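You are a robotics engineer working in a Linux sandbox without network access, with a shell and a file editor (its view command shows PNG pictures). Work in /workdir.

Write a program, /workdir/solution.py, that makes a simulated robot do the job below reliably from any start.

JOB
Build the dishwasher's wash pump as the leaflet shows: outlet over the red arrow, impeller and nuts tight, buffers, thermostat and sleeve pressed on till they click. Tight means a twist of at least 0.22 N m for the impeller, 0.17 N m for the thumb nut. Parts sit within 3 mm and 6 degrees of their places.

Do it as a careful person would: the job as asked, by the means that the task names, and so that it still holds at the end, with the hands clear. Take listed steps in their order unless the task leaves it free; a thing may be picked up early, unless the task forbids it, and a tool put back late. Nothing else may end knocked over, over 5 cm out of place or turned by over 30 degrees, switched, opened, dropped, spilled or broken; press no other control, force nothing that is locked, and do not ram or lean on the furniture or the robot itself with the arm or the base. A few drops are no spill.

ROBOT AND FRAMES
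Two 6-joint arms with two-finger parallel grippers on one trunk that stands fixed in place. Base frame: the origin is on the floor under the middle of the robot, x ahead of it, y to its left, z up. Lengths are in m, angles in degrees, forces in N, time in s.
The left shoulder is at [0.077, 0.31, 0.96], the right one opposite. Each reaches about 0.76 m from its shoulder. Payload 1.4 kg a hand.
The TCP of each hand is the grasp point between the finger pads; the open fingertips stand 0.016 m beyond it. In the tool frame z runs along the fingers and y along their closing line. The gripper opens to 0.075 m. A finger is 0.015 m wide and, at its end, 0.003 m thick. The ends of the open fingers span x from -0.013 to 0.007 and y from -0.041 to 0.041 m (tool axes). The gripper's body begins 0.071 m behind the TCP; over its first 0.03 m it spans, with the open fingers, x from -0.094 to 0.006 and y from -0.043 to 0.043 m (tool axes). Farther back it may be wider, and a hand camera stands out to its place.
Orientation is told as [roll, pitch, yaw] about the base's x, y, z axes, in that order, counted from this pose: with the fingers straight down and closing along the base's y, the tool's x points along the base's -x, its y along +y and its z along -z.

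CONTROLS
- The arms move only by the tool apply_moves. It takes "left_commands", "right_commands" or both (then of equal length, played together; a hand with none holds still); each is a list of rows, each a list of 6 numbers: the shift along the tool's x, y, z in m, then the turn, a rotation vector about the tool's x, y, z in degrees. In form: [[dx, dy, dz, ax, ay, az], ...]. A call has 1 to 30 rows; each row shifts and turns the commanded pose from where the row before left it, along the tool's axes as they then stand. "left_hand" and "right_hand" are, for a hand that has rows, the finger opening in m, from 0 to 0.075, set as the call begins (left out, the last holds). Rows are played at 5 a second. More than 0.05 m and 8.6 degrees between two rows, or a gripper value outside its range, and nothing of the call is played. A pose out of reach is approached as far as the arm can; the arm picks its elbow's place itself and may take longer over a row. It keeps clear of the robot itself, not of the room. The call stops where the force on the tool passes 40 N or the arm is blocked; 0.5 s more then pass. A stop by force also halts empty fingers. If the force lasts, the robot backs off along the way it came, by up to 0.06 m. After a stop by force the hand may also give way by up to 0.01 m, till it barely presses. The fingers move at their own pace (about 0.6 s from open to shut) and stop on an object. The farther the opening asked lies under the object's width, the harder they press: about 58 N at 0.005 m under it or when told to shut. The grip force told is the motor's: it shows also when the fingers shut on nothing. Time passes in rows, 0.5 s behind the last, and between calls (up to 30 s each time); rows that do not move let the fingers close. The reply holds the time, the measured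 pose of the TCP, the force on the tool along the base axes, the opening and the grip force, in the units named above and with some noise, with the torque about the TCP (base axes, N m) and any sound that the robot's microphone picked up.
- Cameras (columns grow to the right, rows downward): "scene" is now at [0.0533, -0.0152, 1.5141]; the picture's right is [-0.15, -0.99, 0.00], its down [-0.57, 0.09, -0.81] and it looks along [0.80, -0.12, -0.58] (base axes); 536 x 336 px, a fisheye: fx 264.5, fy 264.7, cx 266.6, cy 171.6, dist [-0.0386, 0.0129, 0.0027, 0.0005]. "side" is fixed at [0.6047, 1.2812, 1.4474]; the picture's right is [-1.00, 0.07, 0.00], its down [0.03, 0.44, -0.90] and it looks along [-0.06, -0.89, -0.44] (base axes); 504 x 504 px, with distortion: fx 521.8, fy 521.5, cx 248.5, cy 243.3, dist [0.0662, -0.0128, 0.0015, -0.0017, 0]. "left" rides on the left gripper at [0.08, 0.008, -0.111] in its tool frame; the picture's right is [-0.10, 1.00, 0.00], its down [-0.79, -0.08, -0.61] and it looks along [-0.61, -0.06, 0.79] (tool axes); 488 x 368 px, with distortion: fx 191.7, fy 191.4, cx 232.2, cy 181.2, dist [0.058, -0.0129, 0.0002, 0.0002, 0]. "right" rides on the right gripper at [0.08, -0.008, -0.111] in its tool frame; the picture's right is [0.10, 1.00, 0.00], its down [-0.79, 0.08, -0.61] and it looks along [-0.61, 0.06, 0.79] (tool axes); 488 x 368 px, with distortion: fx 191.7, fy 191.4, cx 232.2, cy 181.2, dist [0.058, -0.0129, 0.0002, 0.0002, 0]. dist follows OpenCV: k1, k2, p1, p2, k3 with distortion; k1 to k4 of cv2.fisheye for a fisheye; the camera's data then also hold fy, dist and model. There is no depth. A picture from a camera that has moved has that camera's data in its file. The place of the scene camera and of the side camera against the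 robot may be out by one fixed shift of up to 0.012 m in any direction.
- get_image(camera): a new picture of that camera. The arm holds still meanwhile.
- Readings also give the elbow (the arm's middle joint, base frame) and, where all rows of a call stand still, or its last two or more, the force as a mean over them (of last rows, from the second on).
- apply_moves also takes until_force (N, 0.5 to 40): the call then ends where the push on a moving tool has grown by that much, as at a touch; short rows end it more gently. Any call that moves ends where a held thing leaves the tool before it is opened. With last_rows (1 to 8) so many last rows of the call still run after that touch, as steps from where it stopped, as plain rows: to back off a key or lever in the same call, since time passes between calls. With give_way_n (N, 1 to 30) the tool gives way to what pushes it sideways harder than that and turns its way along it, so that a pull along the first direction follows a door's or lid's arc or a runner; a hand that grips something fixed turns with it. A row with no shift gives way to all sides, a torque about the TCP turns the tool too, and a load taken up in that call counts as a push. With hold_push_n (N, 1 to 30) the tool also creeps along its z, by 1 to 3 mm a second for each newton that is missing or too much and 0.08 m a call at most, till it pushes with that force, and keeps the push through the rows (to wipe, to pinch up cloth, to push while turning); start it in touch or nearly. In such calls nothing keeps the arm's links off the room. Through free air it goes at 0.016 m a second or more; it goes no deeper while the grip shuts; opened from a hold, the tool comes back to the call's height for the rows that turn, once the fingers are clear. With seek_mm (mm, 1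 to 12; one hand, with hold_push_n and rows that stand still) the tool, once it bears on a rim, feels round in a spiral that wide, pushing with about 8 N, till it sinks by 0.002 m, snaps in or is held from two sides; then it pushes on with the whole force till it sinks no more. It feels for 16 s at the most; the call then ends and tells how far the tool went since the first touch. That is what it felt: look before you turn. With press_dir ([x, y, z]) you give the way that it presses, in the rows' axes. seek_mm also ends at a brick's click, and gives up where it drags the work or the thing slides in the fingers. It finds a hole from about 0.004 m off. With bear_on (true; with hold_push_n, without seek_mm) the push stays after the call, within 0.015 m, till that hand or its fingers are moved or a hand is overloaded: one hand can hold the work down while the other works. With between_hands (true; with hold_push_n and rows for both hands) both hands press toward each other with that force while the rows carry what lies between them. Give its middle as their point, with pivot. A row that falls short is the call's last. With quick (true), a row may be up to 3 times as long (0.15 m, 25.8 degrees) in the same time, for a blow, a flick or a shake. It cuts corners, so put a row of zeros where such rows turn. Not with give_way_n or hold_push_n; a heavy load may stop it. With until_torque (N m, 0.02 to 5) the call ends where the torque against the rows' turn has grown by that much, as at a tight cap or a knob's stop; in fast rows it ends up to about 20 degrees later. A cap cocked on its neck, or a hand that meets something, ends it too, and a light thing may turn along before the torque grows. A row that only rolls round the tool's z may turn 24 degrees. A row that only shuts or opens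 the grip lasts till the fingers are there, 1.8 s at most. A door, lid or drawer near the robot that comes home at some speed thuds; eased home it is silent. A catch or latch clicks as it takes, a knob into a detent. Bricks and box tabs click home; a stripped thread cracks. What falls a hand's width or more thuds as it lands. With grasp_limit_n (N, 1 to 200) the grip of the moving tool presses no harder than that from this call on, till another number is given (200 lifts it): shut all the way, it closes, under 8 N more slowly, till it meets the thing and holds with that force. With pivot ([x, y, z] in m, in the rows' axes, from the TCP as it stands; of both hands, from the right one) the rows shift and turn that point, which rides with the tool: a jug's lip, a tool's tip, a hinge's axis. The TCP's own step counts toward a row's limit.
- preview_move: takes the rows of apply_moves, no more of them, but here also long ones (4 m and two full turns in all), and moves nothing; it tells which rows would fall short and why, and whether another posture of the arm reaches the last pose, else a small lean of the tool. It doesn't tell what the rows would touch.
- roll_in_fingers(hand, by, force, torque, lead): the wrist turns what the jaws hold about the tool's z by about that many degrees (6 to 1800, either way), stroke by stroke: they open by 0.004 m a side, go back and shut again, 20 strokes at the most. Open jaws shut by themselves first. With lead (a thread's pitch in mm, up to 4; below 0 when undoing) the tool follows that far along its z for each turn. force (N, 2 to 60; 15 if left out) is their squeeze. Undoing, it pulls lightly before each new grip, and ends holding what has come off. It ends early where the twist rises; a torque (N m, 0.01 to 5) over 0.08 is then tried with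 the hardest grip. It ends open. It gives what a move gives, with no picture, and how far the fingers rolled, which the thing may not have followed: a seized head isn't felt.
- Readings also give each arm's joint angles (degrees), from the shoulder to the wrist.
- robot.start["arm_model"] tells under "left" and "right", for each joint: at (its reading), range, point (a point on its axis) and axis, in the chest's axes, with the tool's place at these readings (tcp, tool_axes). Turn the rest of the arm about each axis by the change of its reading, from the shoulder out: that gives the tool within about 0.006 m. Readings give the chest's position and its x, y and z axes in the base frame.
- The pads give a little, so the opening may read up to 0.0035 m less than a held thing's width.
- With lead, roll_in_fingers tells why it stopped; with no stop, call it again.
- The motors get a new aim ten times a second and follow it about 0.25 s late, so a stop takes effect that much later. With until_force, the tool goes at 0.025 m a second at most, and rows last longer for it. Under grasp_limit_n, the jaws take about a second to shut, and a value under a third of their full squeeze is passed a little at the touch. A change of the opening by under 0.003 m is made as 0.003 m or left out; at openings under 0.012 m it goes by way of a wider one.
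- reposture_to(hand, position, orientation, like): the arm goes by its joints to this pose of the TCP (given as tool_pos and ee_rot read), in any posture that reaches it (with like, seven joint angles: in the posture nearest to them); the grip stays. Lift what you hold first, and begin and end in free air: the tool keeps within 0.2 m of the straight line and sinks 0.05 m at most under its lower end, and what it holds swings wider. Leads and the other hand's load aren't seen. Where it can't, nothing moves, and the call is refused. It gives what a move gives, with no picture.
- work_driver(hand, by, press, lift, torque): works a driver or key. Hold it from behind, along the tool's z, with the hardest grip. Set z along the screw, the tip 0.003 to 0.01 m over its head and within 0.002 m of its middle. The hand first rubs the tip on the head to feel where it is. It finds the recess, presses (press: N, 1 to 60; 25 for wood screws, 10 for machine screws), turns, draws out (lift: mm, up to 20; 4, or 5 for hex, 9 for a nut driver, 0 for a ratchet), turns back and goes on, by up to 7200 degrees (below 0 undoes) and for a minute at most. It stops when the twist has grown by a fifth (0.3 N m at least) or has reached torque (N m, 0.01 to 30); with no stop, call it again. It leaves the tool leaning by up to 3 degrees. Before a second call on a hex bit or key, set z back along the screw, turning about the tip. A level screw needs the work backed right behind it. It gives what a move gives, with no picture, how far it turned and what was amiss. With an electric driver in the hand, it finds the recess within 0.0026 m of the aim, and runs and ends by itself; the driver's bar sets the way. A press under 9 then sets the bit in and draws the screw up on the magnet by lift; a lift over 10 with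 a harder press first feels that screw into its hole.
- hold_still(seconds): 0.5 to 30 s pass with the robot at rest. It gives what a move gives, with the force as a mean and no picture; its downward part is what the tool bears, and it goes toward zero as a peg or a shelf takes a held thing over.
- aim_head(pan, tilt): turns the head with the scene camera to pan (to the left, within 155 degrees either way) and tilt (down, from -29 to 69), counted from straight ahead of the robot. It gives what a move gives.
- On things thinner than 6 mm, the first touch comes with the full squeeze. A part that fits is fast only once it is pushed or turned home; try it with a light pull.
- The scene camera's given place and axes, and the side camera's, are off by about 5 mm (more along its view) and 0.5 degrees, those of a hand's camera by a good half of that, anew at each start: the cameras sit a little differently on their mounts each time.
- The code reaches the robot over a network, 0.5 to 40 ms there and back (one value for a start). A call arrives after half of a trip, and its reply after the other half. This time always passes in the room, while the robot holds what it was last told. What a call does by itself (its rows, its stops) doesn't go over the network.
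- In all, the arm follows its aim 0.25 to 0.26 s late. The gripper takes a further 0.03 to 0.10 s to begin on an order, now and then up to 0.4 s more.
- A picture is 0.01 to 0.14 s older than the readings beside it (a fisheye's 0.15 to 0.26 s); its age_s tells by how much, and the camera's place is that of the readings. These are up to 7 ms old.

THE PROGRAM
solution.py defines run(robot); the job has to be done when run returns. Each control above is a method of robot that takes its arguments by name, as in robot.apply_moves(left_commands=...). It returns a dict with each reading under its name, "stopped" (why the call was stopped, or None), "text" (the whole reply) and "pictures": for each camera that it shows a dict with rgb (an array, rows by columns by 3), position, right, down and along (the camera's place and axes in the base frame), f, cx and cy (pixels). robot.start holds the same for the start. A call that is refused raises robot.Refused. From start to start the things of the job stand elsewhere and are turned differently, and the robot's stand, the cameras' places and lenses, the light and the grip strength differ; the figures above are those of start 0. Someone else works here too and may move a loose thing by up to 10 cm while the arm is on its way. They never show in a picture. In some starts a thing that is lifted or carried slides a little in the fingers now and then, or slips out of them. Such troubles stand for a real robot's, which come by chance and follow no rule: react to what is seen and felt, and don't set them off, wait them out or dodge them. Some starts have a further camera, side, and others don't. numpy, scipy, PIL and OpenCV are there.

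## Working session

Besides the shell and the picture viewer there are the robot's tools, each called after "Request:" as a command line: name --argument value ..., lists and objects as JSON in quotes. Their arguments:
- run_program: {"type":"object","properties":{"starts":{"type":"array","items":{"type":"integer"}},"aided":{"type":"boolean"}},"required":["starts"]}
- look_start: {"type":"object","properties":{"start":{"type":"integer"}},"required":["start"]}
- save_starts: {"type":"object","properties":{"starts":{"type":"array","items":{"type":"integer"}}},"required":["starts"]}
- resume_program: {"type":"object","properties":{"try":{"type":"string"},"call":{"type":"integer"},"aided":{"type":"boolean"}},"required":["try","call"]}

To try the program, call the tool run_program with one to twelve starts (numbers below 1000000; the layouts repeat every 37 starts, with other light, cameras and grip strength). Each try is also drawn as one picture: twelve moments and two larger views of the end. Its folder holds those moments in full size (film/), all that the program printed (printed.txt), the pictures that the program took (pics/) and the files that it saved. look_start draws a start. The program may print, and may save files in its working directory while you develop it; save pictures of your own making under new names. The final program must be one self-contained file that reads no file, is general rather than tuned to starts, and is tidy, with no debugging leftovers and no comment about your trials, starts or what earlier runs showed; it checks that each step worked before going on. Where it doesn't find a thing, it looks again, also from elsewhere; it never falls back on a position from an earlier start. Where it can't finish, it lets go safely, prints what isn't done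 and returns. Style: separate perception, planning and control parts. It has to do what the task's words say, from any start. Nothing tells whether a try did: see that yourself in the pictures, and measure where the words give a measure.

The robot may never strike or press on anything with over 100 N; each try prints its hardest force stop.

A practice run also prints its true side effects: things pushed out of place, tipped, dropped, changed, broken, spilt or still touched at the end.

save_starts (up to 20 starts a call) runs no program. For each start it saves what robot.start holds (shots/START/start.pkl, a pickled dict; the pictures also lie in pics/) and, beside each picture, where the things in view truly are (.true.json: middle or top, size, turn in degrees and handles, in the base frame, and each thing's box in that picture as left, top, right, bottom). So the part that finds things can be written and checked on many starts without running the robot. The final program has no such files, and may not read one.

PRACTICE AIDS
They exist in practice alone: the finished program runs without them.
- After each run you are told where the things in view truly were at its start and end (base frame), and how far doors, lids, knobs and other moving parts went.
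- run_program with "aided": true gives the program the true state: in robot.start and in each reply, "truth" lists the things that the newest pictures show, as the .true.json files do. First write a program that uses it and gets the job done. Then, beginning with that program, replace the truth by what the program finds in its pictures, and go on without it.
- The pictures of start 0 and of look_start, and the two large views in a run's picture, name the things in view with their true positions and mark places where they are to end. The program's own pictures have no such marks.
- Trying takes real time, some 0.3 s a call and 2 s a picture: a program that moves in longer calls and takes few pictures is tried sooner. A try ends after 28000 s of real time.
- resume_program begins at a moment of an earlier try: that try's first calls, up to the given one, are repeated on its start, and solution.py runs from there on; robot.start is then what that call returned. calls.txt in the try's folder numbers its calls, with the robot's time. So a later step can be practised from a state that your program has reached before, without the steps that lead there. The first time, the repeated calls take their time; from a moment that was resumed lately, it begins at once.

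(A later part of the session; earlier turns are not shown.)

```bash
cd /workdir; cat src/j_job.py src/dev.py x7.py g.sh mk.sh
```

```text
# =============================================================================================
# The job
# =============================================================================================

# A step of the leaflet: the part, what it sits on and where, the heights over that place at
# which it is threaded and at which it is clear of everything, and how it is made fast.
Step = namedtuple('Step', 'part base place gate clear fixing', defaults=(0., None))
STEPS = [Step('buffer', 'motor', (*pin, BASE_TOP), 12.3, fixing='click') for pin in PINS] + [
    Step('capacitor', 'motor', (*CUP, BASE_TOP), 20.8),
    Step('slinger', 'motor', (0, 0, 52), 50.7),
    Step('seal plate', 'motor', (0, 0, 62), 66.1),
    Step('seal seat', 'motor', (0, 0, 66.5), 36.2),
    Step('spring seal', 'motor', (0, 0, 78.5), 24.2, fixing='push'),
    Step('impeller', 'motor', (0, 0, 92.5), 10.2, fixing='thread'),
    Step('gasket', 'seal plate', (0, 0, 4.5), 9., 44., 'stretch'),
    Step('heater tube', 'seal plate', (0, 0, 4.5), 9.5, 44.),
    Step('guide ring', 'heater tube', (0, 0, 22.5), 21.),
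    Step('housing', 'motor', (0, 0, 70.5), 17.6, 58.),
] + [Step('nut', 'motor', (*stud, 118), 10.1, fixing='thread') for stud in STUDS] + [
    Step('thermostat', 'housing', (*SOCKET, 52), 9.1, fixing='click'),
    Step('sleeve', 'housing', (0, 0, 47), 27., fixing='click'),
    Step('clamp ring', 'sleeve', (0, 0, 3.5), 36.1),
]
# Where the fingertips press on a part that has to go further down, and how far apart they are.
Poke = namedtuple('Poke', 'height opening radius', defaults=(0., 0.))
POKES = {'buffer': Poke(19.6), 'thermostat': Poke(27), 'sleeve': Poke(3.5, 38.5),
         'slinger': Poke(3, 16.5), 'gasket': Poke(4, radius=43.7)}
ATTEMPTS = 9
WORK_PLACE = (390., 0, TABLE_HEIGHT)  # where both arms reach the motor well
MAT = np.array([(-115., -40, 0), (0, 40, 0)])  # the motor's places on its mat, in the bench's frame


class Job(Builder):
    """The steps of the leaflet, each checked, and tried again where it has not worked."""

    def __init__(self, robot):
        super().__init__(robot)
        self.fitted, self.tight = [], set()

    def loose(self, name):
        return [part for part in self.world.found() if part.name == name and part not in self.fitted]

    def set_up(self):
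        """Finds everything, and draws the motor nearer if the arms would hardly reach it."""
        world = self.world
        self.find_bench()
        self.survey(lambda: all(part.parent is not None for part in world.parts))
        place = np.clip(transform(inverse(world.pose(world.bench)), WORK_PLACE), *MAT)
        for _ in range(4):
            seat = Seat(world.bench, pose(place, world.motor.local[:3, :3]))
            if norm(difference(seat.local, world.motor.local)[:2]) < 25:
                break
            try:
                plan = self.planner.transfer(world.motor, world.pose(world.motor), seat)
                if plan is None:
                    break
                if self.pick(plan.side, world.motor, plan.grip):
                    self.drag(plan.side, transform(world.pose(world.bench), place))
                    self.leave_motor(plan.side, seat)
                else:
                    self.find_motor()
            except Trouble as trouble:
                note('TROUBLE', trouble)
                for side in SIGN:
                    self.leave_motor(side, seat)
                self.find_motor()

    def leave_motor(self, side, seat):
        motor = self.world.motor
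        if self.held(side) is motor:
            self.let_go(side, motor, seat)
            self.world.constrain(motor, seat.base, seat.local, [2, 3, 4], spread(0, .05, .02, 0)[2:5])
            self.world.loosen(motor, spread(2, 0, 0, 3))
        self.rise(side)
        self.look(side, motor)

    def rise(self, side):
        """Takes a hand up off whatever it is near."""
        if Obstacles(self.world).gap(self.tool(side), *self.planner.body(side)) < 20:
            self.lift(side, 60)

    def seat_for(self, step):
        base = next(thing for thing in [self.world.motor] + self.fitted if thing.name == step.base)
        return Seat(base, pose(step.place), step.gate, max(step.gate, step.clear),
                    -90 * DEG * (step.fixing == 'thread'), (step.gate + 2) * (step.fixing == 'stretch'))

    def choose(self, name, seat):
        """A loose part of this kind and the plan for it; by way of a free place, if need be."""
        world, planner = self.world, self.planner
        things = sorted(self.loose(name), key=lambda thing: (round(tilt_of(thing.local) / .3), norm(world.place(thing)[:2])))
        for plan_for in (lambda thing: planner.transfer(thing, world.pose(thing), seat),
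                         lambda thing: planner.detour(thing, seat)):
            for thing in things:
                plan = plan_for(thing)
                if plan:
                    return thing, plan
        if things:
            raise Trouble('no hand can bring the %s to its place' % name)
        raise Lost('the %s is not to be found' % name)

    def seat_to_suit(self, side, thing, seat):
        """The turn of a seat that suits the way in which a part sits in the hand."""
        chosen = self.planner.placing(side, thing.name, inverse(thing.local), seat, Obstacles(self.world))[1]
        if chosen is None:
            raise Trouble('the %s sits badly in the fingers' % thing.name)
        return chosen

    def fetch(self, name, seat):
        """Takes up a part; returns the hand, the part and the turn of the seat that suits the grip."""
        world = self.world
        for side in SIGN:
            if self.held(side):
                return side, self.held(side), self.seat_to_suit(side, self.held(side), seat)
        for _ in range(5):
            self.survey(lambda: self.loose(name))
            thing, plan = self.choose(name, seat)
            side, height = plan.side, 35 if thing.parent is world.bench else seat.clear + 15
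            note('plan', name, side, plan.score, plan.seat.base.name, 'lean', tilt_of(-plan.grip) / DEG)
            if not self.pick(side, thing, plan.grip):
                self.rise(side)
                self.look(side, thing, seek=True)
                continue
            self.lift(side, height)
            self.check_hold(side, thing)
            world.loosen(thing, SLIDE)
            self.check_hold(side, thing, self.look(side, thing).get(thing, 1))
            note('in hand', difference(thing.local, inverse(plan.grip))[:3], difference(thing.local, inverse(plan.grip))[3:] / DEG)
            if plan.seat.base is world.bench:
                self.put_down(side, thing, plan.seat)
            elif rows_between(thing.local, inverse(plan.grip)) < .4:
                return side, thing, plan.seat
            else:
                return side, thing, self.seat_to_suit(side, thing, seat)
        raise Trouble('the %s could not be taken up' % name)

    def put_away(self, side, thing):
        """Sets a held part down at a free place, standing if the hand can do that."""
        world, planner = self.world, self.planner
        ways = resting_ways(thing.name)
        across = abs(thing.local[2, 2]) < .6
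        origin = transform(world.pose(world.bench) @ self.origins.get(thing, pose()), thing.shape.middle)
        origin[2] = world.support_height(origin)
        spots = itertools.islice(planner.free_places(thing, (350, 260 * SIGN[side], 0)), 12)
        for spot in itertools.chain(spots, [origin] * (thing in self.origins)):
            for rest in ways[0] if across else ways[-1][:1]:
                local = inverse(world.pose(world.bench)) @ pose(spot) @ rest
                if across:
                    local = local @ turned(Z * (bearing(-local[2]) - bearing(thing.local[2])))
                seat = planner.placing(side, thing.name, inverse(thing.local), Seat(world.bench, local), Obstacles(world))[1]
                if seat:
                    return self.put_down(side, thing, seat)
        raise Trouble('there is no place to set the %s down' % thing.name)

    def still_holds(self, side, thing):
        hand = self.world.hands[side]
        if hand.opening < hand.width - 3:
            return False
        self.world.loosen(thing, SLIDE)
        return self.look(side, thing).get(thing, 0) > GONE * .7 or not HOLDS[thing.name].nip

    def recover(self, trouble, seat):
        """Empties the hands and takes them up, so that the step can be tried again. A part that
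        only seemed to have slipped stays in the hand."""
        world = self.world
        self.planner.arm_gap += 10 * isinstance(trouble, Crowded)
        for side in SIGN:
            thing, hand = self.held(side), world.hands[side]
            if thing and self.threaded(thing, seat):
                self.rig.ease(side)
                self.let_go(side, thing, seat)
                world.loosen(thing, spread(0, 1 + .5 * max(self.height(thing, seat), 0), 0, 0))
            elif thing and not self.still_holds(side, thing):
                thing.parent = None
            elif thing and isinstance(trouble, Slipped):
                return
            elif thing:
                self.rise(side)
                self.put_away(side, thing)
            self.rise(side)
        self.find_motor()

    def spots_on(self, thing):
        """Points to press on, with headings for the hand. A ring is pressed where it is highest."""
        height, _, radius = POKES[thing.name]
        if not radius:
            return [(Z * height, heading, 0) for heading in HEADINGS]
        there, points = self.world.pose(thing), ring(radius, height, 24)
        return [(point, bearing(there[:3, :3] @ (point * (1, 1, 0))) + way * 90 * DEG, 2 * there[2, :3] @ point)
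                for point in points for way in (1, -1)]

    def drive_home(self, side, thing, seat, fixing, attempt):
        """Takes a held part the rest of its way, makes it fast, and lets go of it."""
        foot = thing.local[:3, 3]
        if fixing == 'stretch':
            self.align(side, thing, seat)
        else:
            if not self.threaded(thing, seat):
                self.thread(side, thing, seat)
            self.run_down(side, thing, seat, loose=fixing is None)
        if fixing == 'thread':
            self.screw(side, thing, seat)
            self.tight.add(thing)
        elif fixing == 'click' and tilt_of(-self.tool(side)) < 50 * DEG and not HOLDS[thing.name].aside:
            self.press(side, foot, FIRM_PUSH)
        elif fixing == 'push':
            self.press(side, foot, FIRM_PUSH, self.height(thing, seat) - 2)
        elif fixing != 'stretch':
            self.press(side, foot, min(3.5 + 6 * attempt, 16))
        self.let_go(side, thing, seat)
        self.world.loosen(thing, spread(0, 1 + .5 * max(self.height(thing, seat), 0), 0, 0))

    def sits_well(self, side, thing, seat, leeway):
        """Takes the hand away and looks whether a part is on its seat."""
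        merit = 0
        for height in (25, max(35, thing.shape.height - 10)):
            self.lift(side, height)
            merit = max(merit, self.watch(thing))
        for camera in (side, OTHER[side]):
            if merit < GONE:
                merit = self.inspect(camera, thing, 200.)
        if merit < GONE:
            thing.parent = None
            return False
        twist = self.offset(thing, seat)[0]
        note('RESULT', thing.name, 'merit', merit, -twist[:3], twist[3:] / DEG, 'z', self.world.relative(thing, self.world.motor)[2, 3], true_of(thing))
        return max(norm(twist[:2]) - 1, abs(twist[2]), norm(twist[3:]) * thing.shape.radius) < leeway

    def attempt(self, step, seat, count):
        """Does what is still missing of a step; returns the hand that worked and the part."""
        world = self.world
        thing = next((part for part in self.loose(step.part) if self.threaded(part, seat)), None)
        if thing is None:
            side, thing, seat = self.fetch(step.part, seat)
            if not self.bring(side, thing, seat):
                self.find_motor()
                self.bring(side, thing, self.seat_to_suit(side, thing, seat))
            self.drive_home(side, thing, seat, step.fixing, 0)
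        elif step.part in POKES and not (step.part in ('buffer', 'thermostat') and count % 2):
            most = FIRM_PUSH if step.fixing == 'click' else min(6 + 4 * count, 22)
            side = self.poke(thing, self.spots_on(thing), POKES[step.part].opening, most)
        else:
            plan = self.planner.transfer(thing, world.pose(thing), seat)
            if plan is None or not self.pick(plan.side, thing, plan.grip):
                raise Trouble('the %s cannot be taken hold of again' % step.part)
            side = plan.side
            self.drive_home(side, thing, seat, step.fixing, count)
        return side, thing

    def carry_out(self, step):
        world, seat, clicks = self.world, self.seat_for(step), self.rig.clicks
        self.planner.arm_gap, trouble, last_trouble = ARM_GAP, None, None
        for count in range(ATTEMPTS):
            try:
                if trouble:
                    self.recover(trouble, seat)
                trouble = None
                side, thing = self.attempt(step, seat, count)
                fast = {'click': self.rig.clicks > clicks, 'thread': thing in self.tight}.get(step.fixing, True)
                if self.sits_well(side, thing, seat, 4 if step.fixing in ('click', 'thread') else 2.4) and fast:
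                    self.fitted.append(thing)
                    world.loosen(world.motor, spread(.2, 0, 0, .1))
                    return
            except Trouble as new_trouble:
                note('TROUBLE', new_trouble)
                if isinstance(new_trouble, Lost) and isinstance(last_trouble, Lost):
                    raise
                trouble = last_trouble = new_trouble
        raise Trouble(str(trouble or 'the %s does not get home' % step.part))

    def withdraw(self, seat):
        """Lets go of what is held, as safely as can be, and parks both hands."""
        try:
            self.recover(None, seat)
        except Trouble as trouble:
            print('While withdrawing:', trouble)


import pickle,time,os,traceback
np.set_printoptions(precision=2,suppress=True,linewidth=220)
DEV={'robot':None,'notes':None}
class Rec:
    def __init__(s,robot):
        s.robot=robot;s.start=robot.start;s.Refused=robot.Refused;s.f=open('log.pkl','wb');s.n=0;s.t=time.time();s.clock=robot.start.get('clock',0)
        pickle.dump(('start',{},robot.start),s.f);DEV.update(robot=s,notes=open('notes.txt','w'),looks=open('looks.pkl','wb'))
    def __getattr__(s,name):
        def call(**kw):
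            r=getattr(s.robot,name)(**kw);s.n+=1;pickle.dump((name,kw,r),s.f);s.f.flush();s.clock=r.get('clock',s.clock)
            if s.clock>1900: raise RuntimeError('time is up')
            T={}
            for t in r.get('truth') or []: T.setdefault(TRUE_NAMES.get(t['name'],t['name']),[]).append(t)
            if T: DEV['truth']={**({'motor':DEV['truth']['motor']} if 'motor' in DEV.get('truth',{}) else {}),**T}
            for k,v in r.items():
                if 'sound' in k or 'heard' in k or 'micro' in k or 'leaves' in k or 'slip' in k: note('SOUND',k,v)
            return r
        return call
def fmt(x):
    if isinstance(x,(float,np.floating)): return f'{x:.2f}'
    if isinstance(x,dict): return '{'+' '.join(f'{getattr(k,"name",k)}:{fmt(v)}' for k,v in x.items())+'}'
    return str(x)
def note(*a):
    if DEV['notes']: DEV['notes'].write(f"{DEV['robot'].n:4d} {DEV['robot'].clock:6.1f} "+' '.join(map(fmt,a))+'\n');DEV['notes'].flush()
def all_nodes(w): return [w.bench,*w.hands.values(),*w.cameras.values(),*w.things,w.floor]
def dump_world(w,kind=np.float64):
    N=all_nodes(w);ix=lambda n:None if n is None else N.index(n)
    return dict(state=w.state.copy(),cov=w.covariance.astype(kind),nodes=[(ix(n.parent),n.local,n.misses) if isinstance(n,Node) else (n.q,n.sense,n.opening) for n in N[:-1]])
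def load_world(w,d):
    N=all_nodes(w);w.state=d['state'].copy();w.covariance=d['cov'].astype(float);w.known={}
    for n,x in zip(N,d['nodes']):
        if isinstance(n,Node): n.parent,n.local,n.misses=None if x[0] is None else N[x[0]],x[1],x[2]
        else: n.q,n.sense,n.opening=x
_update=Finder.update
def _logged(self,wanted=()):
    if not DEV['notes']: return _update(self,wanted)
    w=self.world;a=dump_world(w,np.float32);m=_update(self,wanted);b=dump_world(w);b['cov']=None
    pickle.dump((DEV['robot'].n,self.view.camera.name,[w.things.index(t) for t in wanted],a,b),DEV['looks']);DEV['looks'].flush()
    note('look',self.view.camera.name,{t:m.get(t,-1.) for t in wanted});return m
Finder.update=_logged
TRUE_NAMES={'wash motor':'motor','slinger ring':'slinger','housing gasket':'gasket','pump housing':'housing','motor capacitor':'capacitor','thumb nut':'nut','inlet sleeve':'sleeve','rubber buffer':'buffer'}
def true_of(thing):
    T=DEV.get('truth') or {};m=T.get('motor')
    if not m: return ''
    R=rotation(Z*(m[0]['yaw']+90)*DEG);o=np.array(m[0]['centre'])*1000;o[2]=740
    L=[((np.array(t['centre'])*1000-o)@R,t) for t in T.get(thing.name,[])]
    if not L: return 'TRUE none'
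    w=DEV['world'];c,t=min(L,key=lambda l:norm(l[0]-w.relative(thing,w.motor)[:3,3]))
    return f"TRUE {c[:2].round(1)} z {t['foot_top_z'][0]*1000-740:.0f}..{t['foot_top_z'][1]*1000-740:.0f} yaw {t['yaw']-m[0]['yaw']:.1f} tilt {t['tilt']} myaw {m[0]['yaw']}"
import json
def nip_test(job,name,widths):
    w=job.world
    job.survey(lambda: job.loose(name))
    thing,plan=job.choose(name,job.seat_for(STEPS[3]));side=plan.side
    look=job.planner.lookout
    job.approach(side,thing,plan.grip,opening_for(name),.5)
    for width,limit in widths:
        job.rig.grip(side,width,limit);job.rig.take(job.rig.robot.hold_still(seconds=1));note('NIP',name,width,limit,w.hands[side].opening,job.rig.reply[side+'_finger_force'])
        keep=w.snapshot();Finder(w,job.rig.picture(side)).fit([]);v=job.rig.picture(side)
        start=job.tool(side);job.lift(side,12);note('lifted',w.hands[side].opening,job.rig.reply[side+'_finger_force']);job.rig.picture(side);job.slide(side,start,.5)
        job.rig.grip(side,opening_for(name),200);w.loosen(thing,spread(2,.1,.1,0));job.look(side,thing)
        job.creep(side,transform(job.tool(side),PINCH),difference(w.pose(thing)@plan.grip@pose(PINCH),job.tool(side)@pose(PINCH))*(1,1,1,0,0,0))
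    job.lift(side,60)
def run(robot):
    robot=Rec(robot);job=Job(robot);w=DEV['world']=job.world;s=int(os.getcwd().split('start')[-1])
    todo=json.load(open('/workdir/todo.json')).get(str(s),list(range(18)));step=STEPS[0]
    try:
        job.set_up();note('motor now',w.place(w.motor))
        for k in todo:
            if k==100: nip_test(job,'slinger',[(16,200),(15.2,200),(14.6,200),(14,200),(0,1),(0,2)]);continue
            if k==101: nip_test(job,'sleeve',[(38,200),(37,200),(36,200),(34.5,200),(0,1),(0,2)]);continue
            step=STEPS[k];note('STEP',k,step.part,time.time()-robot.t,time.process_time())
            try: job.carry_out(step)
            except Trouble as e:
                note('FAILED',k,e);job.withdraw(job.seat_for(step))
                if step.part in ('seal plate','housing','heater tube','sleeve'): break
        job.go_both({side:job.parking(side) for side in SIGN})
    except Exception: note(traceback.format_exc())
    note('END',time.time()-robot.t,time.process_time())
#!/bin/bash
# g.sh run [extra pattern]
grep -E "STEP|TROUBLE|FAILED|RESULT|Error|File|END|poke|SOUND|cut|lost${2:+|$2}" /workdir/runs/$1/notes.txt | cut -c1-${W:-140}
#!/bin/bash
# usage: mk.sh script.py
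cd /workdir; cat src/[a-y]_*.py src/dev.py "$@" > solution.py; python -m py_compile solution.py
```

```bash
cd /workdir; ls runs | tail -8; for s in 2 9; do echo "=== $s"; W=130 ./g.sh 015_start$s | head -120; done
```

```text
014_start3
014_start7
014_start9
015_start15
015_start2
015_start22
015_start7
015_start9
=== 2
  34   49.0 STEP 0 buffer 74.62 12.17
  46   65.9 cut None [('left hand out of reach, approached as far as the arm can', "row 18 (row 18: the arm would meet the robot's
  48   67.4 TROUBLE a move fell short
  99  123.7 SOUND heard snap
 108  129.2 RESULT buffer merit 0.34 [-0.68 -0.03  1.  ] [-0.75  0.72  0.  ] z 9.30 TRUE none
 108  129.2 STEP 1 buffer 222.32 20.24
 148  176.2 SOUND heard snap
 157  181.6 RESULT buffer merit 0.41 [-0.37 -0.65  0.45] [ 0.21 -0.05 -0.  ] z 8.75 TRUE none
 157  181.6 STEP 2 capacitor 298.82 25.80
 191  216.5 RESULT capacitor merit 0.51 [ 1.35 -0.54  0.32] [2.03 1.11 0.  ] z 8.62 TRUE [40.6 82.7] z 9..69 yaw 28.0 tilt 0 myaw 
 191  216.5 STEP 3 slinger 360.01 30.50
 246  267.5 RESULT slinger merit 0.67 [-0.65 -0.02 -0.36] [ 1.88  1.3  -0.  ] z 51.64 TRUE [-1. -0.] z 52..61 yaw -67.0 tilt 0 mya
 246  267.5 STEP 4 seal plate 458.67 35.81
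 286  304.9 RESULT seal plate merit 0.63 [-0.32 -0.57  0.53] [-0.19 -0.04 -0.04] z 62.53 TRUE [ 9.  -0.8] z 62..76 yaw 0.0 tilt 0 
 286  304.9 STEP 5 seal seat 522.30 41.20
 329  341.3 RESULT seal seat merit 0.50 [-0.53 -0.84  1.32] [0.77 0.38 0.  ] z 67.82 TRUE [-1. -0.] z 67..79 yaw -47.0 tilt 0 myaw
 329  341.3 STEP 6 spring seal 589.05 45.83
 382  389.8 RESULT spring seal merit 0.75 [-0.05 -0.2   0.93] [-0.25 -1.62 -0.01] z 79.43 TRUE [0. 0.] z 79..93 yaw 9.0 tilt 0 mya
 382  389.8 STEP 7 impeller 723.57 51.55
 445  480.1 RESULT impeller merit 0.58 [-0.06  0.13  1.22] [-0.18 -0.12 -0.  ] z 93.72 TRUE [0. 0.] z 93..110 yaw -23.0 tilt 0 mya
 445  480.1 STEP 8 gasket 985.03 58.56
 453  491.0 TROUBLE the gasket sits badly in the fingers
 505  540.2 RESULT gasket merit 0.66 [-0.51 -1.01  4.8 ] [-3.42 -0.05  0.07] z 72.04 TRUE [-1. -1.] z 67..79 yaw -42.0 tilt 4 myaw
 505  540.2 poke gasket left lean 16.50
 531  565.3 RESULT gasket merit 0.52 [-0.56 -1.43  1.98] [-3.25  2.73  0.03] z 69.24 TRUE [-1. -1.] z 66..74 yaw -41.0 tilt 1 myaw
 531  565.3 poke gasket left lean 15.08
 560  591.9 RESULT gasket merit 0.57 [-1.37 -1.9   0.92] [-0.89  1.72 -0.  ] z 68.19 TRUE [-1. -1.] z 67..73 yaw -41.0 tilt 1 myaw
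 560  591.9 STEP 9 heater tube 1248.11 74.40
 607  633.2 RESULT heater tube merit 0.50 [-0.46 -0.04  0.12] [-0.16  0.83  0.  ] z 67.39 TRUE [-1. -1.] z 67..95 yaw 13.0 tilt 0 
 607  633.2 STEP 10 guide ring 1340.28 79.52
 644  666.5 RESULT guide ring merit 0.53 [ 0.28 -0.41 -0.37] [ 1.18 -0.09  0.02] z 89.49 TRUE [-1. -1.] z 89..109 yaw -32.0 tilt 0
 644  666.5 STEP 11 housing 1422.61 84.90
 684  707.2 RESULT housing merit 0.48 [ 0.12 -0.62  2.26] [ 1.18 -1.12 -0.05] z 72.77 TRUE [ 9.2 -8.8] z 70..148 yaw 0.0 tilt 1 my
 684  707.2 STEP 12 nut 1517.71 90.40
 778  854.3 RESULT nut merit 0.67 [-0.15 -0.75  1.14] [-2.91  2.04 -0.04] z 119.14 TRUE [56. -0.] z 118..132 yaw 76.0 tilt 0 myaw 
 778  854.3 STEP 13 nut 2226.97 98.07
 871 1000.0 RESULT nut merit 0.41 [-0.13  0.16  1.5 ] [-2.62 -1.56  0.01] z 119.50 TRUE [-27.9  48.5] z 119..133 yaw 74.0 tilt 0 m
 871 1000.0 STEP 14 nut 3040.50 105.54
 959 1139.3 RESULT nut merit 0.53 [-0.79 -0.02  0.6 ] [ 2.49 -4.27  0.09] z 118.60 TRUE [-28.2 -48.5] z 119..133 yaw -87.0 tilt 0 
 959 1139.3 STEP 15 thermostat 4039.17 114.22
1000 1178.0 RESULT thermostat merit 0.54 [-0.71  0.18 -3.04] [ 0.42  0.31 -0.01] z 122.09 TRUE [-34.    0.4] z 121..148 yaw -67.0 
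1015 1199.7 SOUND heard snap
1022 1205.1 RESULT thermostat merit 0.68 [-1.02  1.12 -1.35] [-2.93  3.19 -0.04] z 123.77 TRUE [-34.    0.4] z 120..147 yaw -66.0 
1022 1205.1 STEP 16 sleeve 4226.87 122.11
1064 1243.8 RESULT sleeve merit 0.52 [-0.46  0.4   1.02] [-0.57  0.71 -0.  ] z 120.58 TRUE none
1064 1243.8 poke sleeve right lean 15.46
1085 1264.6 SOUND heard snap
1093 1269.1 RESULT sleeve merit 0.50 [-0.41  0.28 -0.54] [-0.76  0.48  0.  ] z 119.03 TRUE none
1093 1269.1 STEP 17 clamp ring 4411.29 129.72
1136 1309.8 RESULT clamp ring merit 0.58 [-0.14 -0.05  1.26] [-0.84  1.11  0.  ] z 123.72 TRUE [-1. -0.] z 123..135 yaw 45.0 tilt 
1137 1315.0 END 4505.94 134.94
=== 9
  40   56.1 STEP 0 buffer 87.29 11.36
  55   71.3 lost nut 0.25
  73   87.4 SOUND heard snap
  82   92.8 RESULT buffer merit 0.62 [-0.04  0.72  0.55] [-0.77  1.47  0.01] z 8.85 TRUE none
  82   92.8 STEP 1 buffer 160.32 16.37
 123  139.3 SOUND heard snap
 129  143.3 lost nut 0.24
 132  145.2 RESULT buffer merit 0.46 [ 0.52 -0.32  1.02] [ 0.06  1.08 -0.  ] z 9.32 TRUE none
 132  145.2 STEP 2 capacitor 248.14 22.58
 179  198.6 RESULT capacitor merit 0.51 [ 1.21 -1.33 -0.77] [1.98 1.11 0.01] z 7.53 TRUE [40.2 80.8] z 9..69 yaw -6.0 tilt 0 myaw 
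 179  198.6 STEP 3 slinger 317.70 27.61
 237  253.6 RESULT slinger merit 0.56 [-0.03 -0.2   0.35] [ 0.29  1.07 -0.  ] z 52.35 TRUE [-0.2 -1. ] z 52..61 yaw -56.0 tilt 0 m
 237  253.6 STEP 4 seal plate 420.77 31.41
 282  297.4 RESULT seal plate merit 0.68 [ 0.18 -0.68  0.66] [ 0.1  -0.19  0.09] z 62.66 TRUE [-4.9 -9.2] z 62..76 yaw 240.0 tilt 
 282  297.4 STEP 5 seal seat 483.67 35.43
 369  396.3 TROUBLE the seal seat is not to be found
 399  434.0 TROUBLE the seal seat is not to be found
 399  434.0 FAILED 5 the seal seat is not to be found
 403  441.1 STEP 6 spring seal 704.47 50.89
 453  485.2 RESULT spring seal merit 0.66 [-1.11  0.34 -6.77] [-0.7  -2.01 -0.01] z 71.73 TRUE [-1.   0.2] z 71..86 yaw 253.0 tilt
 498  523.5 RESULT spring seal merit 0.61 [-0.69  0.22 -7.52] [ 1.44 -1.02 -0.  ] z 70.98 TRUE [-1.   0.2] z 71..86 yaw 246.0 tilt
 509  533.3 TROUBLE the fingers came down on something
 563  586.7 RESULT spring seal merit 0.62 [-0.86  0.36 -7.48] [-4.81 -3.82  0.11] z 71.02 TRUE [-1.   0.2] z 70..86 yaw 249.0 tilt
 612  629.1 RESULT spring seal merit 0.67 [ -0.08  -0.25 -11.29] [-0.23 -1.22 -0.  ] z 67.21 TRUE [0. 0.] z 67..81 yaw -98.0 tilt 
 623  640.2 cut stopped in row 1 (left hand): the force on the tool passed its limit at 40 N (the readings are from after the stop
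 624  640.9 TROUBLE stopped in row 1 (left hand): the force on the tool passed its limit at 40 N (the readings are from after the 
 625  643.3 cut stopped in row 4 (left hand): the held thing left the tool; the commanded pose is now the measured one []
 626  644.0 TROUBLE stopped in row 4 (left hand): the held thing left the tool; the commanded pose is now the measured one
 646  671.0 TROUBLE the fingers did not close on the spring seal
 664  694.7 TROUBLE the fingers did not close on the spring seal
 664  694.7 FAILED 6 the fingers did not close on the spring seal
 669  702.6 STEP 7 impeller 1296.62 81.07
 826  889.1 RESULT impeller merit 0.59 [ 0.05  0.47 -0.26] [-0.14 -0.18 -0.  ] z 92.24 TRUE [0. 0.] z 93..110 yaw -93.0 tilt 0 mya
 826  889.1 STEP 8 gasket 2023.20 91.77
 863  922.6 RESULT gasket merit 0.67 [-0.16  0.25  4.16] [ 0.46  4.87 -0.06] z 71.21 TRUE [-1.2 -0.8] z 65..81 yaw -34.0 tilt 5 my
 863  922.6 poke gasket right lean 19.01
 889  952.3 RESULT gasket merit 0.63 [-0.89 -0.54  4.57] [-4.57 -0.31  0.08] z 71.63 TRUE [-1.2 -0.8] z 66..80 yaw -34.0 tilt 5 my
 889  952.3 poke gasket left lean 16.40
 915  984.2 RESULT gasket merit 0.63 [-1.56  0.18  2.32] [1.   1.82 0.  ] z 69.38 TRUE [-1.2 -0.8] z 67..72 yaw -34.0 tilt 1 myaw 
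 915  984.2 STEP 9 heater tube 2207.42 102.08
1058 1130.5 TROUBLE the heater tube does not go on
1129 1196.4 RESULT heater tube merit 0.61 [ 0.77  0.32 -0.  ] [-0.59 -0.16  0.  ] z 67.07 TRUE [ 0.8 -1.2] z 67..95 yaw -90.0 tilt
1129 1196.4 STEP 10 guide ring 2932.49 116.02
1178 1236.5 RESULT guide ring merit 0.70 [0.16 0.14 0.11] [ 1.34 -0.37  0.  ] z 89.61 TRUE [ 1.8 -1.4] z 89..109 yaw -60.0 tilt 0 
1178 1236.5 STEP 11 housing 3030.18 121.16
1190 1254.3 cut stopped in row 3 (right hand): the held thing left the tool; the commanded pose is now the measured one []
1191 1255.0 TROUBLE stopped in row 3 (right hand): the held thing left the tool; the commanded pose is now the measured one
1242 1305.4 RESULT housing merit 0.53 [ 0.11 -0.28  1.39] [ 0.63 -0.58  0.05] z 71.90 TRUE [ 9.5 -9. ] z 71..146 yaw 0.0 tilt 1 my
1242 1305.4 STEP 12 nut 3158.97 129.73
1346 1483.6 RESULT nut merit 0.62 [ 0.27 -0.3  -0.15] [ 0.9   1.18 -0.01] z 117.85 TRUE [55.9 -0.7] z 118..132 yaw -11.0 tilt 0 my
1346 1483.6 STEP 13 nut 3887.61 136.61
1350 1489.2 lost nut 0.26
1458 1645.9 RESULT nut merit 0.60 [ 0.21 -0.6   1.28] [ 0.01  0.42 -0.  ] z 119.28 TRUE [-28.1  49.3] z 119..133 yaw 156.0 tilt 0 
1458 1645.9 STEP 14 nut 4529.64 146.89
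1538 1770.4 RESULT nut merit 0.63 [ 0.98 -0.19  0.31] [ 1.4  -1.24  0.01] z 118.31 TRUE [-28.6 -47.4] z 119..133 yaw 101.0 tilt 0 
1538 1770.4 STEP 15 thermostat 5253.35 155.00
1576 1807.3 RESULT thermostat merit 0.57 [ 0.01 -0.35 -1.79] [ 0.85  0.39 -0.02] z 122.46 TRUE [-34.5   0.6] z 121..148 yaw -57.0 
1590 1827.3 SOUND heard snap
1597 1833.2 RESULT thermostat merit 0.52 [-0.45  0.14 -1.55] [ 0.29  1.49 -0.01] z 122.69 TRUE [-34.3   1.6] z 120..147 yaw -59.0 
1597 1833.2 STEP 16 sleeve 5493.62 161.67
1642 1875.9 RESULT sleeve merit 0.66 [-0.4  -0.08  1.98] [-0.16 -0.39  0.01] z 120.76 TRUE none
1642 1875.9 poke sleeve left lean 15.80
  File "solution.py", line 2657, in run
  File "solution.py", line 2564, in carry_out
  File "solution.py", line 2547, in attempt
    side = self.poke(thing, self.spots_on(thing), POKES[step.part].opening, most)
  File "solution.py", line 2228, in poke
  File "solution.py", line 2201, in press
  File "solution.py", line 1881, in push
  File "solution.py", line 1697, in play
  File "solution.py", line 2595, in call
    if s.clock>1900: raise RuntimeError('time is up')
RuntimeError: time is up
1662 1900.2 END 5708.01 167.70
```

```bash
cd /workdir; cat lib.py; cat ed.py; cat fake.py
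```

```text
import glob,pickle,json,sys,time
for _f in sorted(glob.glob('/workdir/src/[a-y]_*.py'))+['/workdir/src/dev.py']: exec(compile(open(_f).read(),_f,'exec'))
np.set_printoptions(precision=2,suppress=True,linewidth=200)
from geo import start,truth,save,tile,loadpic
def overlay(world,view,things,box=None,f=3,gamma=.7,flip=True,dots=True):
    im=(255*(view.rgb/255)**gamma).astype(np.uint8);W,H=view.size
    F=Fitter(world,view);S=F.sample(things);px=np.concatenate([l[0] for l in F.linearise(S,world.state)]) if S else np.zeros((0,2))
    if flip: im=im[::-1,::-1];px=np.array([W-1,H-1])-px
    if box is None: box=(0,0,W,H)
    x0,y0,x1,y1=box;im=cv2.resize(np.ascontiguousarray(im[y0:y1,x0:x1]),None,fx=f,fy=f,interpolation=cv2.INTER_CUBIC)
    if dots:
        for u in (px-[x0,y0]+.5)*f-.5: cv2.circle(im,(int(u[0]*16),int(u[1]*16)),int(5*f+2),(255,0,255),-1,cv2.LINE_AA,4)
    return im
def readlog(d):
    f=open(f'/workdir/runs/{d}/log.pkl','rb');L=[]
    while True:
        try: L.append(pickle.load(f))
        except EOFError: return L
def plot(series,name='v/a.png',n=3,size=(520,360)):
    ims=[];C=[(200,0,0),(0,140,0),(0,0,220),(200,120,0),(160,0,160),(0,150,150),(90,90,90)]*3
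    for title,sets in series:
        im=np.full((size[1],size[0],3),255,np.uint8);A=np.concatenate([np.c_[x,y] for x,y in sets]);lo,hi=A.min(0),A.max(0)+1e-9
        f=lambda p:((p-lo)/(hi-lo)*(size[0]-40,-(size[1]-50))+(20,size[1]-20)).astype(int)
        z=f(np.zeros(2));cv2.line(im,(0,int(z[1])),(size[0],int(z[1])),(200,200,200));cv2.line(im,(int(z[0]),0),(int(z[0]),size[1]),(200,200,200))
        for (x,y),c in zip(sets,C):
            for p in f(np.c_[x,y]): cv2.circle(im,tuple(map(int,p)),2,c,-1)
        cv2.putText(im,f'{title} x[{lo[0]:.2f},{hi[0]:.2f}] y[{lo[1]:.2f},{hi[1]:.2f}]',(4,16),0,.5,(0,0,0));ims.append(im)
    save(name,tile(ims,n))
NAMES={'wash motor':'motor','slinger ring':'slinger','housing gasket':'gasket','pump housing':'housing','motor capacitor':'capacitor','thumb nut':'nut','inlet sleeve':'sleeve','rubber buffer':'buffer'}
def truth_poses(s):
    out=[]
    for t in truth(s%37):
        n=NAMES.get(t['name'],t['name']);c=np.array(t['centre'])*1000;R=rotation(Z*(t['yaw']+90)*DEG)
        if n=='seal plate': c-=R@[10,0,0]
        if n=='housing': c-=R@[10,-7.5,0]
        out.append((n,c,t))
    return out
class Replay:
    def __init__(s,L): s.L=L;s.start=L[0][2]
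def replay(d):
    L=readlog(d);w=World(L[0][2]);rig=Rig(Replay(L),w)
    def pics():
        for name,kw,r in L[1:]:
            if name!='get_image': rig.take(r);continue
            rig.robot.get_image=lambda camera:r
            yield kw['camera'],rig.picture(kw['camera'])
    return w,rig,pics()
def crop(w,v,th,size=200,dots=True,things=None,margin=1.5,gamma=.7):
    c=transform(w.relative(th,v.camera),th.shape.middle);u=v.project(c)
    r=int(np.clip(np.hypot(th.shape.radius,th.shape.height/2)*margin*v.focal[0]/max(c[2],30),12,170));W,H=v.size
    x,y=int(W-1-u[0]),int(H-1-u[1]);x=int(np.clip(x,r,W-r));y=int(np.clip(y,r,H-r));f=size/(2*r)
    im=(255*(v.rgb/255)**gamma).astype(np.uint8)[::-1,::-1];im=cv2.resize(np.ascontiguousarray(im[y-r:y+r,x-r:x+r]),(size,size),interpolation=cv2.INTER_CUBIC)
    F=Fitter(w,v);S=F.sample(things or [th])
    if dots and S:
        for k,l in enumerate(F.linearise(S,w.state)):
            for p in (np.array([W-1,H-1])-l[0]-[x-r,y-r]+.5)*f-.5: cv2.circle(im,(int(p[0]*16),int(p[1]*16)),14,(255,0,255) if S[k].thing is th else (0,255,255),-1,cv2.LINE_AA,4)
    return im
def lags(d):
    L=readlog(d);cmd={h:reported_tool(L[0][2],h) for h in SIGN}
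    for n,(name,kw,r) in enumerate(L[1:],1):
        if name=='reposture_to': cmd[kw['hand']]=pose(np.array(kw['position'])*1000,Rotation.from_euler('xyz',kw['orientation'],degrees=True).as_matrix()@FINGERS_DOWN)
        if name!='apply_moves': continue
        for h in SIGN:
            if h+'_commands' in kw:
                for row in kw[h+'_commands']: cmd[h]=cmd[h]@pose(np.array(row[:3])*1000,rotation(np.array(row[3:])*DEG))
                yield n,h,cmd[h],r
def looks(d):
    L=readlog(d);f=open(f'/workdir/runs/{d}/looks.pkl','rb');w=World(start(int(d.split('start')[1])%37) if 'pictures' not in L[0][2] or len(L[0][2]['pictures'])<3 else L[0][2])
    while True:
        try: n,cam,wanted,a,b=pickle.load(f)
        except EOFError: return
        b['cov']=a['cov'];yield n,w,(lambda:View(L[n][2]['pictures'][cam],w.cameras[cam])),[w.things[k] for k in wanted],a,b
def show(items,size=260,n=6,name='v/a.png',raw=False,margin=1.5):
    ims=[]
    for d,ns in items:
        for k,w,v,wanted,a,b in looks(d):
            if k in ns and wanted:
                load_world(w,b);v=v();th=wanted[0]
                if th.parent is None: load_world(w,a)
                if raw: ims.append(crop(w,v,th,size,False,margin=margin))
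                ims.append(crop(w,v,th,size,things=w.found(),margin=margin));cv2.putText(ims[-1],f'{d[9:]}:{k}{v.camera.name[0]}',(3,14),0,.5,(255,255,0))
    save(name,tile(ims,n))
def upright(w,v,th,size=300,margin=1.35,dots=True,gamma=.6,things=None):
    # virtual pinhole looking at the part, its axis up
    C=w.relative(th,v.camera);m=transform(C,th.shape.middle);z=m/norm(m);up=C[:3,2]-z*(C[:3,2]@z);up/=norm(up);x=np.cross(z,up);R=np.c_[x,-up,z]
    half=np.hypot(th.shape.radius,th.shape.height/2)*margin/norm(m);g=(np.arange(size)+.5)/size*2-1
    rays=np.stack(np.meshgrid(g*half,g*half,1.),-1)[:,:,0]@R.T*100
    im=(255*(np.clip(v.read(v.rgb,v.project(rays),cv2.INTER_CUBIC),0,255)/255)**gamma).astype(np.uint8)
    if dots:
        for S in Fitter(w,v).sample(things or [th]):
            p=transform(w.relative(S.thing,v.camera),S.points)@R
            for u in (p[:,:2]/p[:,2:]/half+1)/2*size-.5: cv2.circle(im,(int(u[0]*16),int(u[1]*16)),14,(255,0,255) if S.thing is th else (0,255,255),-1,cv2.LINE_AA,4)
    cv2.putText(im,f'{size/2/half/norm(m):.1f}px/mm',(3,size-5),0,.4,(255,255,0))
    return im
def ups(items,size=300,n=4,name='v/a.png',raw=True,dots=True,margin=1.3,gamma=.6):
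    ims=[]
    for d,ns in items:
        for k,w,v,wanted,a,b in looks(d):
            if k in ns and wanted:
                load_world(w,b);v=v();th=wanted[0]
                if th.parent is None: load_world(w,a)
                for o in [False]*raw+[True]*dots: ims.append(upright(w,v,th,size,margin,o,gamma,w.found()))
                cv2.putText(ims[-1],f'{d[9:]}:{k}{v.camera.name[0]}',(3,14),0,.5,(255,255,0))
    save(name,tile(ims,n))
def spot(w,v,base,p,half=14,size=240,dots=False,gamma=.6):
    th=Node.__new__(Node);th.name='x';th.parent=base;th.local=pose(np.subtract(p,(0,0,half/2)));th.slots=w.floor.slots;th.shape=Shape([Tube(0,half*.86,0,half)])
    return upright(w,v,th,size,1,dots,gamma,w.found())
def spots(items,p,half=14,size=240,n=6,dots=False,name='v/a.png'):
    ims=[]
    for d,ns in items:
        for k,w,v,wanted,a,b in looks(d):
            if k in ns:
                load_world(w,b);v=v()
                for o in {False,dots}: ims.append(spot(w,v,w.motor,p,half,size,o))
                cv2.putText(ims[-1],f'{d[9:]}:{k}{v.camera.name[0]}',(3,14),0,.5,(255,255,0))
    if name: save(name,tile(ims,n))
    return ims
def fulls(items,f=1.05,n=3,name='v/a.png',dots=True):
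    ims=[]
    for d,ns in items:
        for k,w,v,wanted,a,b in looks(d):
            if k in ns:
                load_world(w,b);v=v();ims.append(overlay(w,v,w.found(),None,f,dots=dots));cv2.putText(ims[-1],f'{d[9:]}:{k}{v.camera.name[0]}',(3,14),0,.5,(255,255,0))
            if k>=max(ns): break
    save(name,tile(ims,n))
def sub(p,*pairs):
    p='/workdir/'+p;s=open(p).read()
    for a,b in pairs:
        assert a in s,(p,a)
        s=s.replace(a,b)
    open(p,'w').write(s)
def cut(p,a,b,new):
    p='/workdir/'+p;s=open(p).read();i=s.index(a);j=s.index(b,i) if b else len(s);open(p,'w').write(s[:i]+new+s[j:])
# kinematic stand-in: no pictures, no contacts
from lib import *
import lib,pl1
class Fake:
    class Refused(Exception): pass
    def __init__(s):
        s.start=start(0);s.q={h:reported_joints(s.start,h) for h in SIGN};s.cmd={h:forward(h,s.q[h]) for h in SIGN};s.o={h:75 for h in SIGN};s.t=0;s.want=20;s.pics=0
    def reply(s):
        r={'stopped':None,'text':'','clock':s.t}
        for h,g in SIGN.items():
            T=forward(h,s.q[h]);q=s.q[h]/DEG
            r.update({h+'_tool_pos':T[:3,3]/1000,h+'_ee_rot':Rotation.from_matrix(T[:3,:3]@FINGERS_DOWN).as_euler('xyz',degrees=True),h+'_joint angles':[-g*q[0],q[1],0,q[2]+90,q[3]+90,g*q[4]+90,g*q[5]],h+'_grip_width':s.o[h]/1000,h+'_finger_force':0,h+'_ft_force':[0,0,0],h+'_torque':[0,0,.4]})
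        return r
    def apply_moves(s,**k):
        n=0
        for h in SIGN:
            for row in k.get(h+'_commands',[]):
                s.cmd[h]=s.cmd[h]@pose(np.array(row[:3])*1000,rotation(np.array(row[3:])*DEG));a=solve_joints(h,s.cmd[h])[0];s.q[h]=np.clip(s.q[h],a-FRICTION,a+FRICTION);n=len(k[h+'_commands'])
            if h+'_hand' in k: s.o[h]=k[h+'_hand']*1000 or s.want
        s.t+=n*.2+.5;return s.reply()
    def get_image(s,**k): return {"pictures":s.start["pictures"]}
    def reposture_to(s,hand,**k): s.cmd[hand]=forward(hand,s.q[hand]);return s.reply()
    def hold_still(s,**k): return s.reply()
def setup(G,m,sh):
    R=Fake();M=G['Mover'];th=G['Builder'].take_hold
    def find_bench(self):
        v=pl1.virtual(m,sh);w=self.world;load_world(w,dump_world(v));w.covariance*=1e-4;w.covariance+=np.eye(len(w.state))*1e-10
        for h in SIGN: R.q[h]=w.hands[h].q;R.cmd[h]=forward(h,R.q[h]);self.rig.arms[h].aim=R.q[h]
        self.rig.take(R.reply())
    def look(self,side,*wanted,seek=False): R.pics+=1;return {t:.7 for t in wanted}
    def take(self,side,thing): R.want=HOLDS[thing.name].width;R.turns=getattr(R,'turns',0)+1;return th(self,side,thing)
    pr=G['Builder'].press
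    def press(self,side,point,most,*a):
        t=self.tool(side);pr(self,side,point,4);self.rig.clicks+=most>30;self.slide(side,t)
    lg=G['Builder'].let_go
    def let_go(self,side,thing,seat):
        lg(self,side,thing,seat)
        if seat.gate: thing.local=self.as_turned(thing,seat).local;self.world.known={}
    pk=G['Builder'].pick
    def pick(self,*a): R.t0=getattr(R,'turns',0);return pk(self,*a)
    G['Builder'].pick=pick;G['Builder'].press=press;G['Builder'].let_go=let_go;G['Rig'].twist=lambda self,side:.45*(R.turns-getattr(R,'t0',0)>2);M.find_motor=lambda self:None
    M.find_bench=find_bench;M.look=look;G['Builder'].take_hold=take
    return R
if __name__=='__main__':
    exec(open(sys.argv[1]).read(),lib.__dict__);R=setup(lib.__dict__,eval(sys.argv[2]),(0,0));os.chdir('/workdir/tmp/start999');lib.run(R);print(R.t,R.pics)
```

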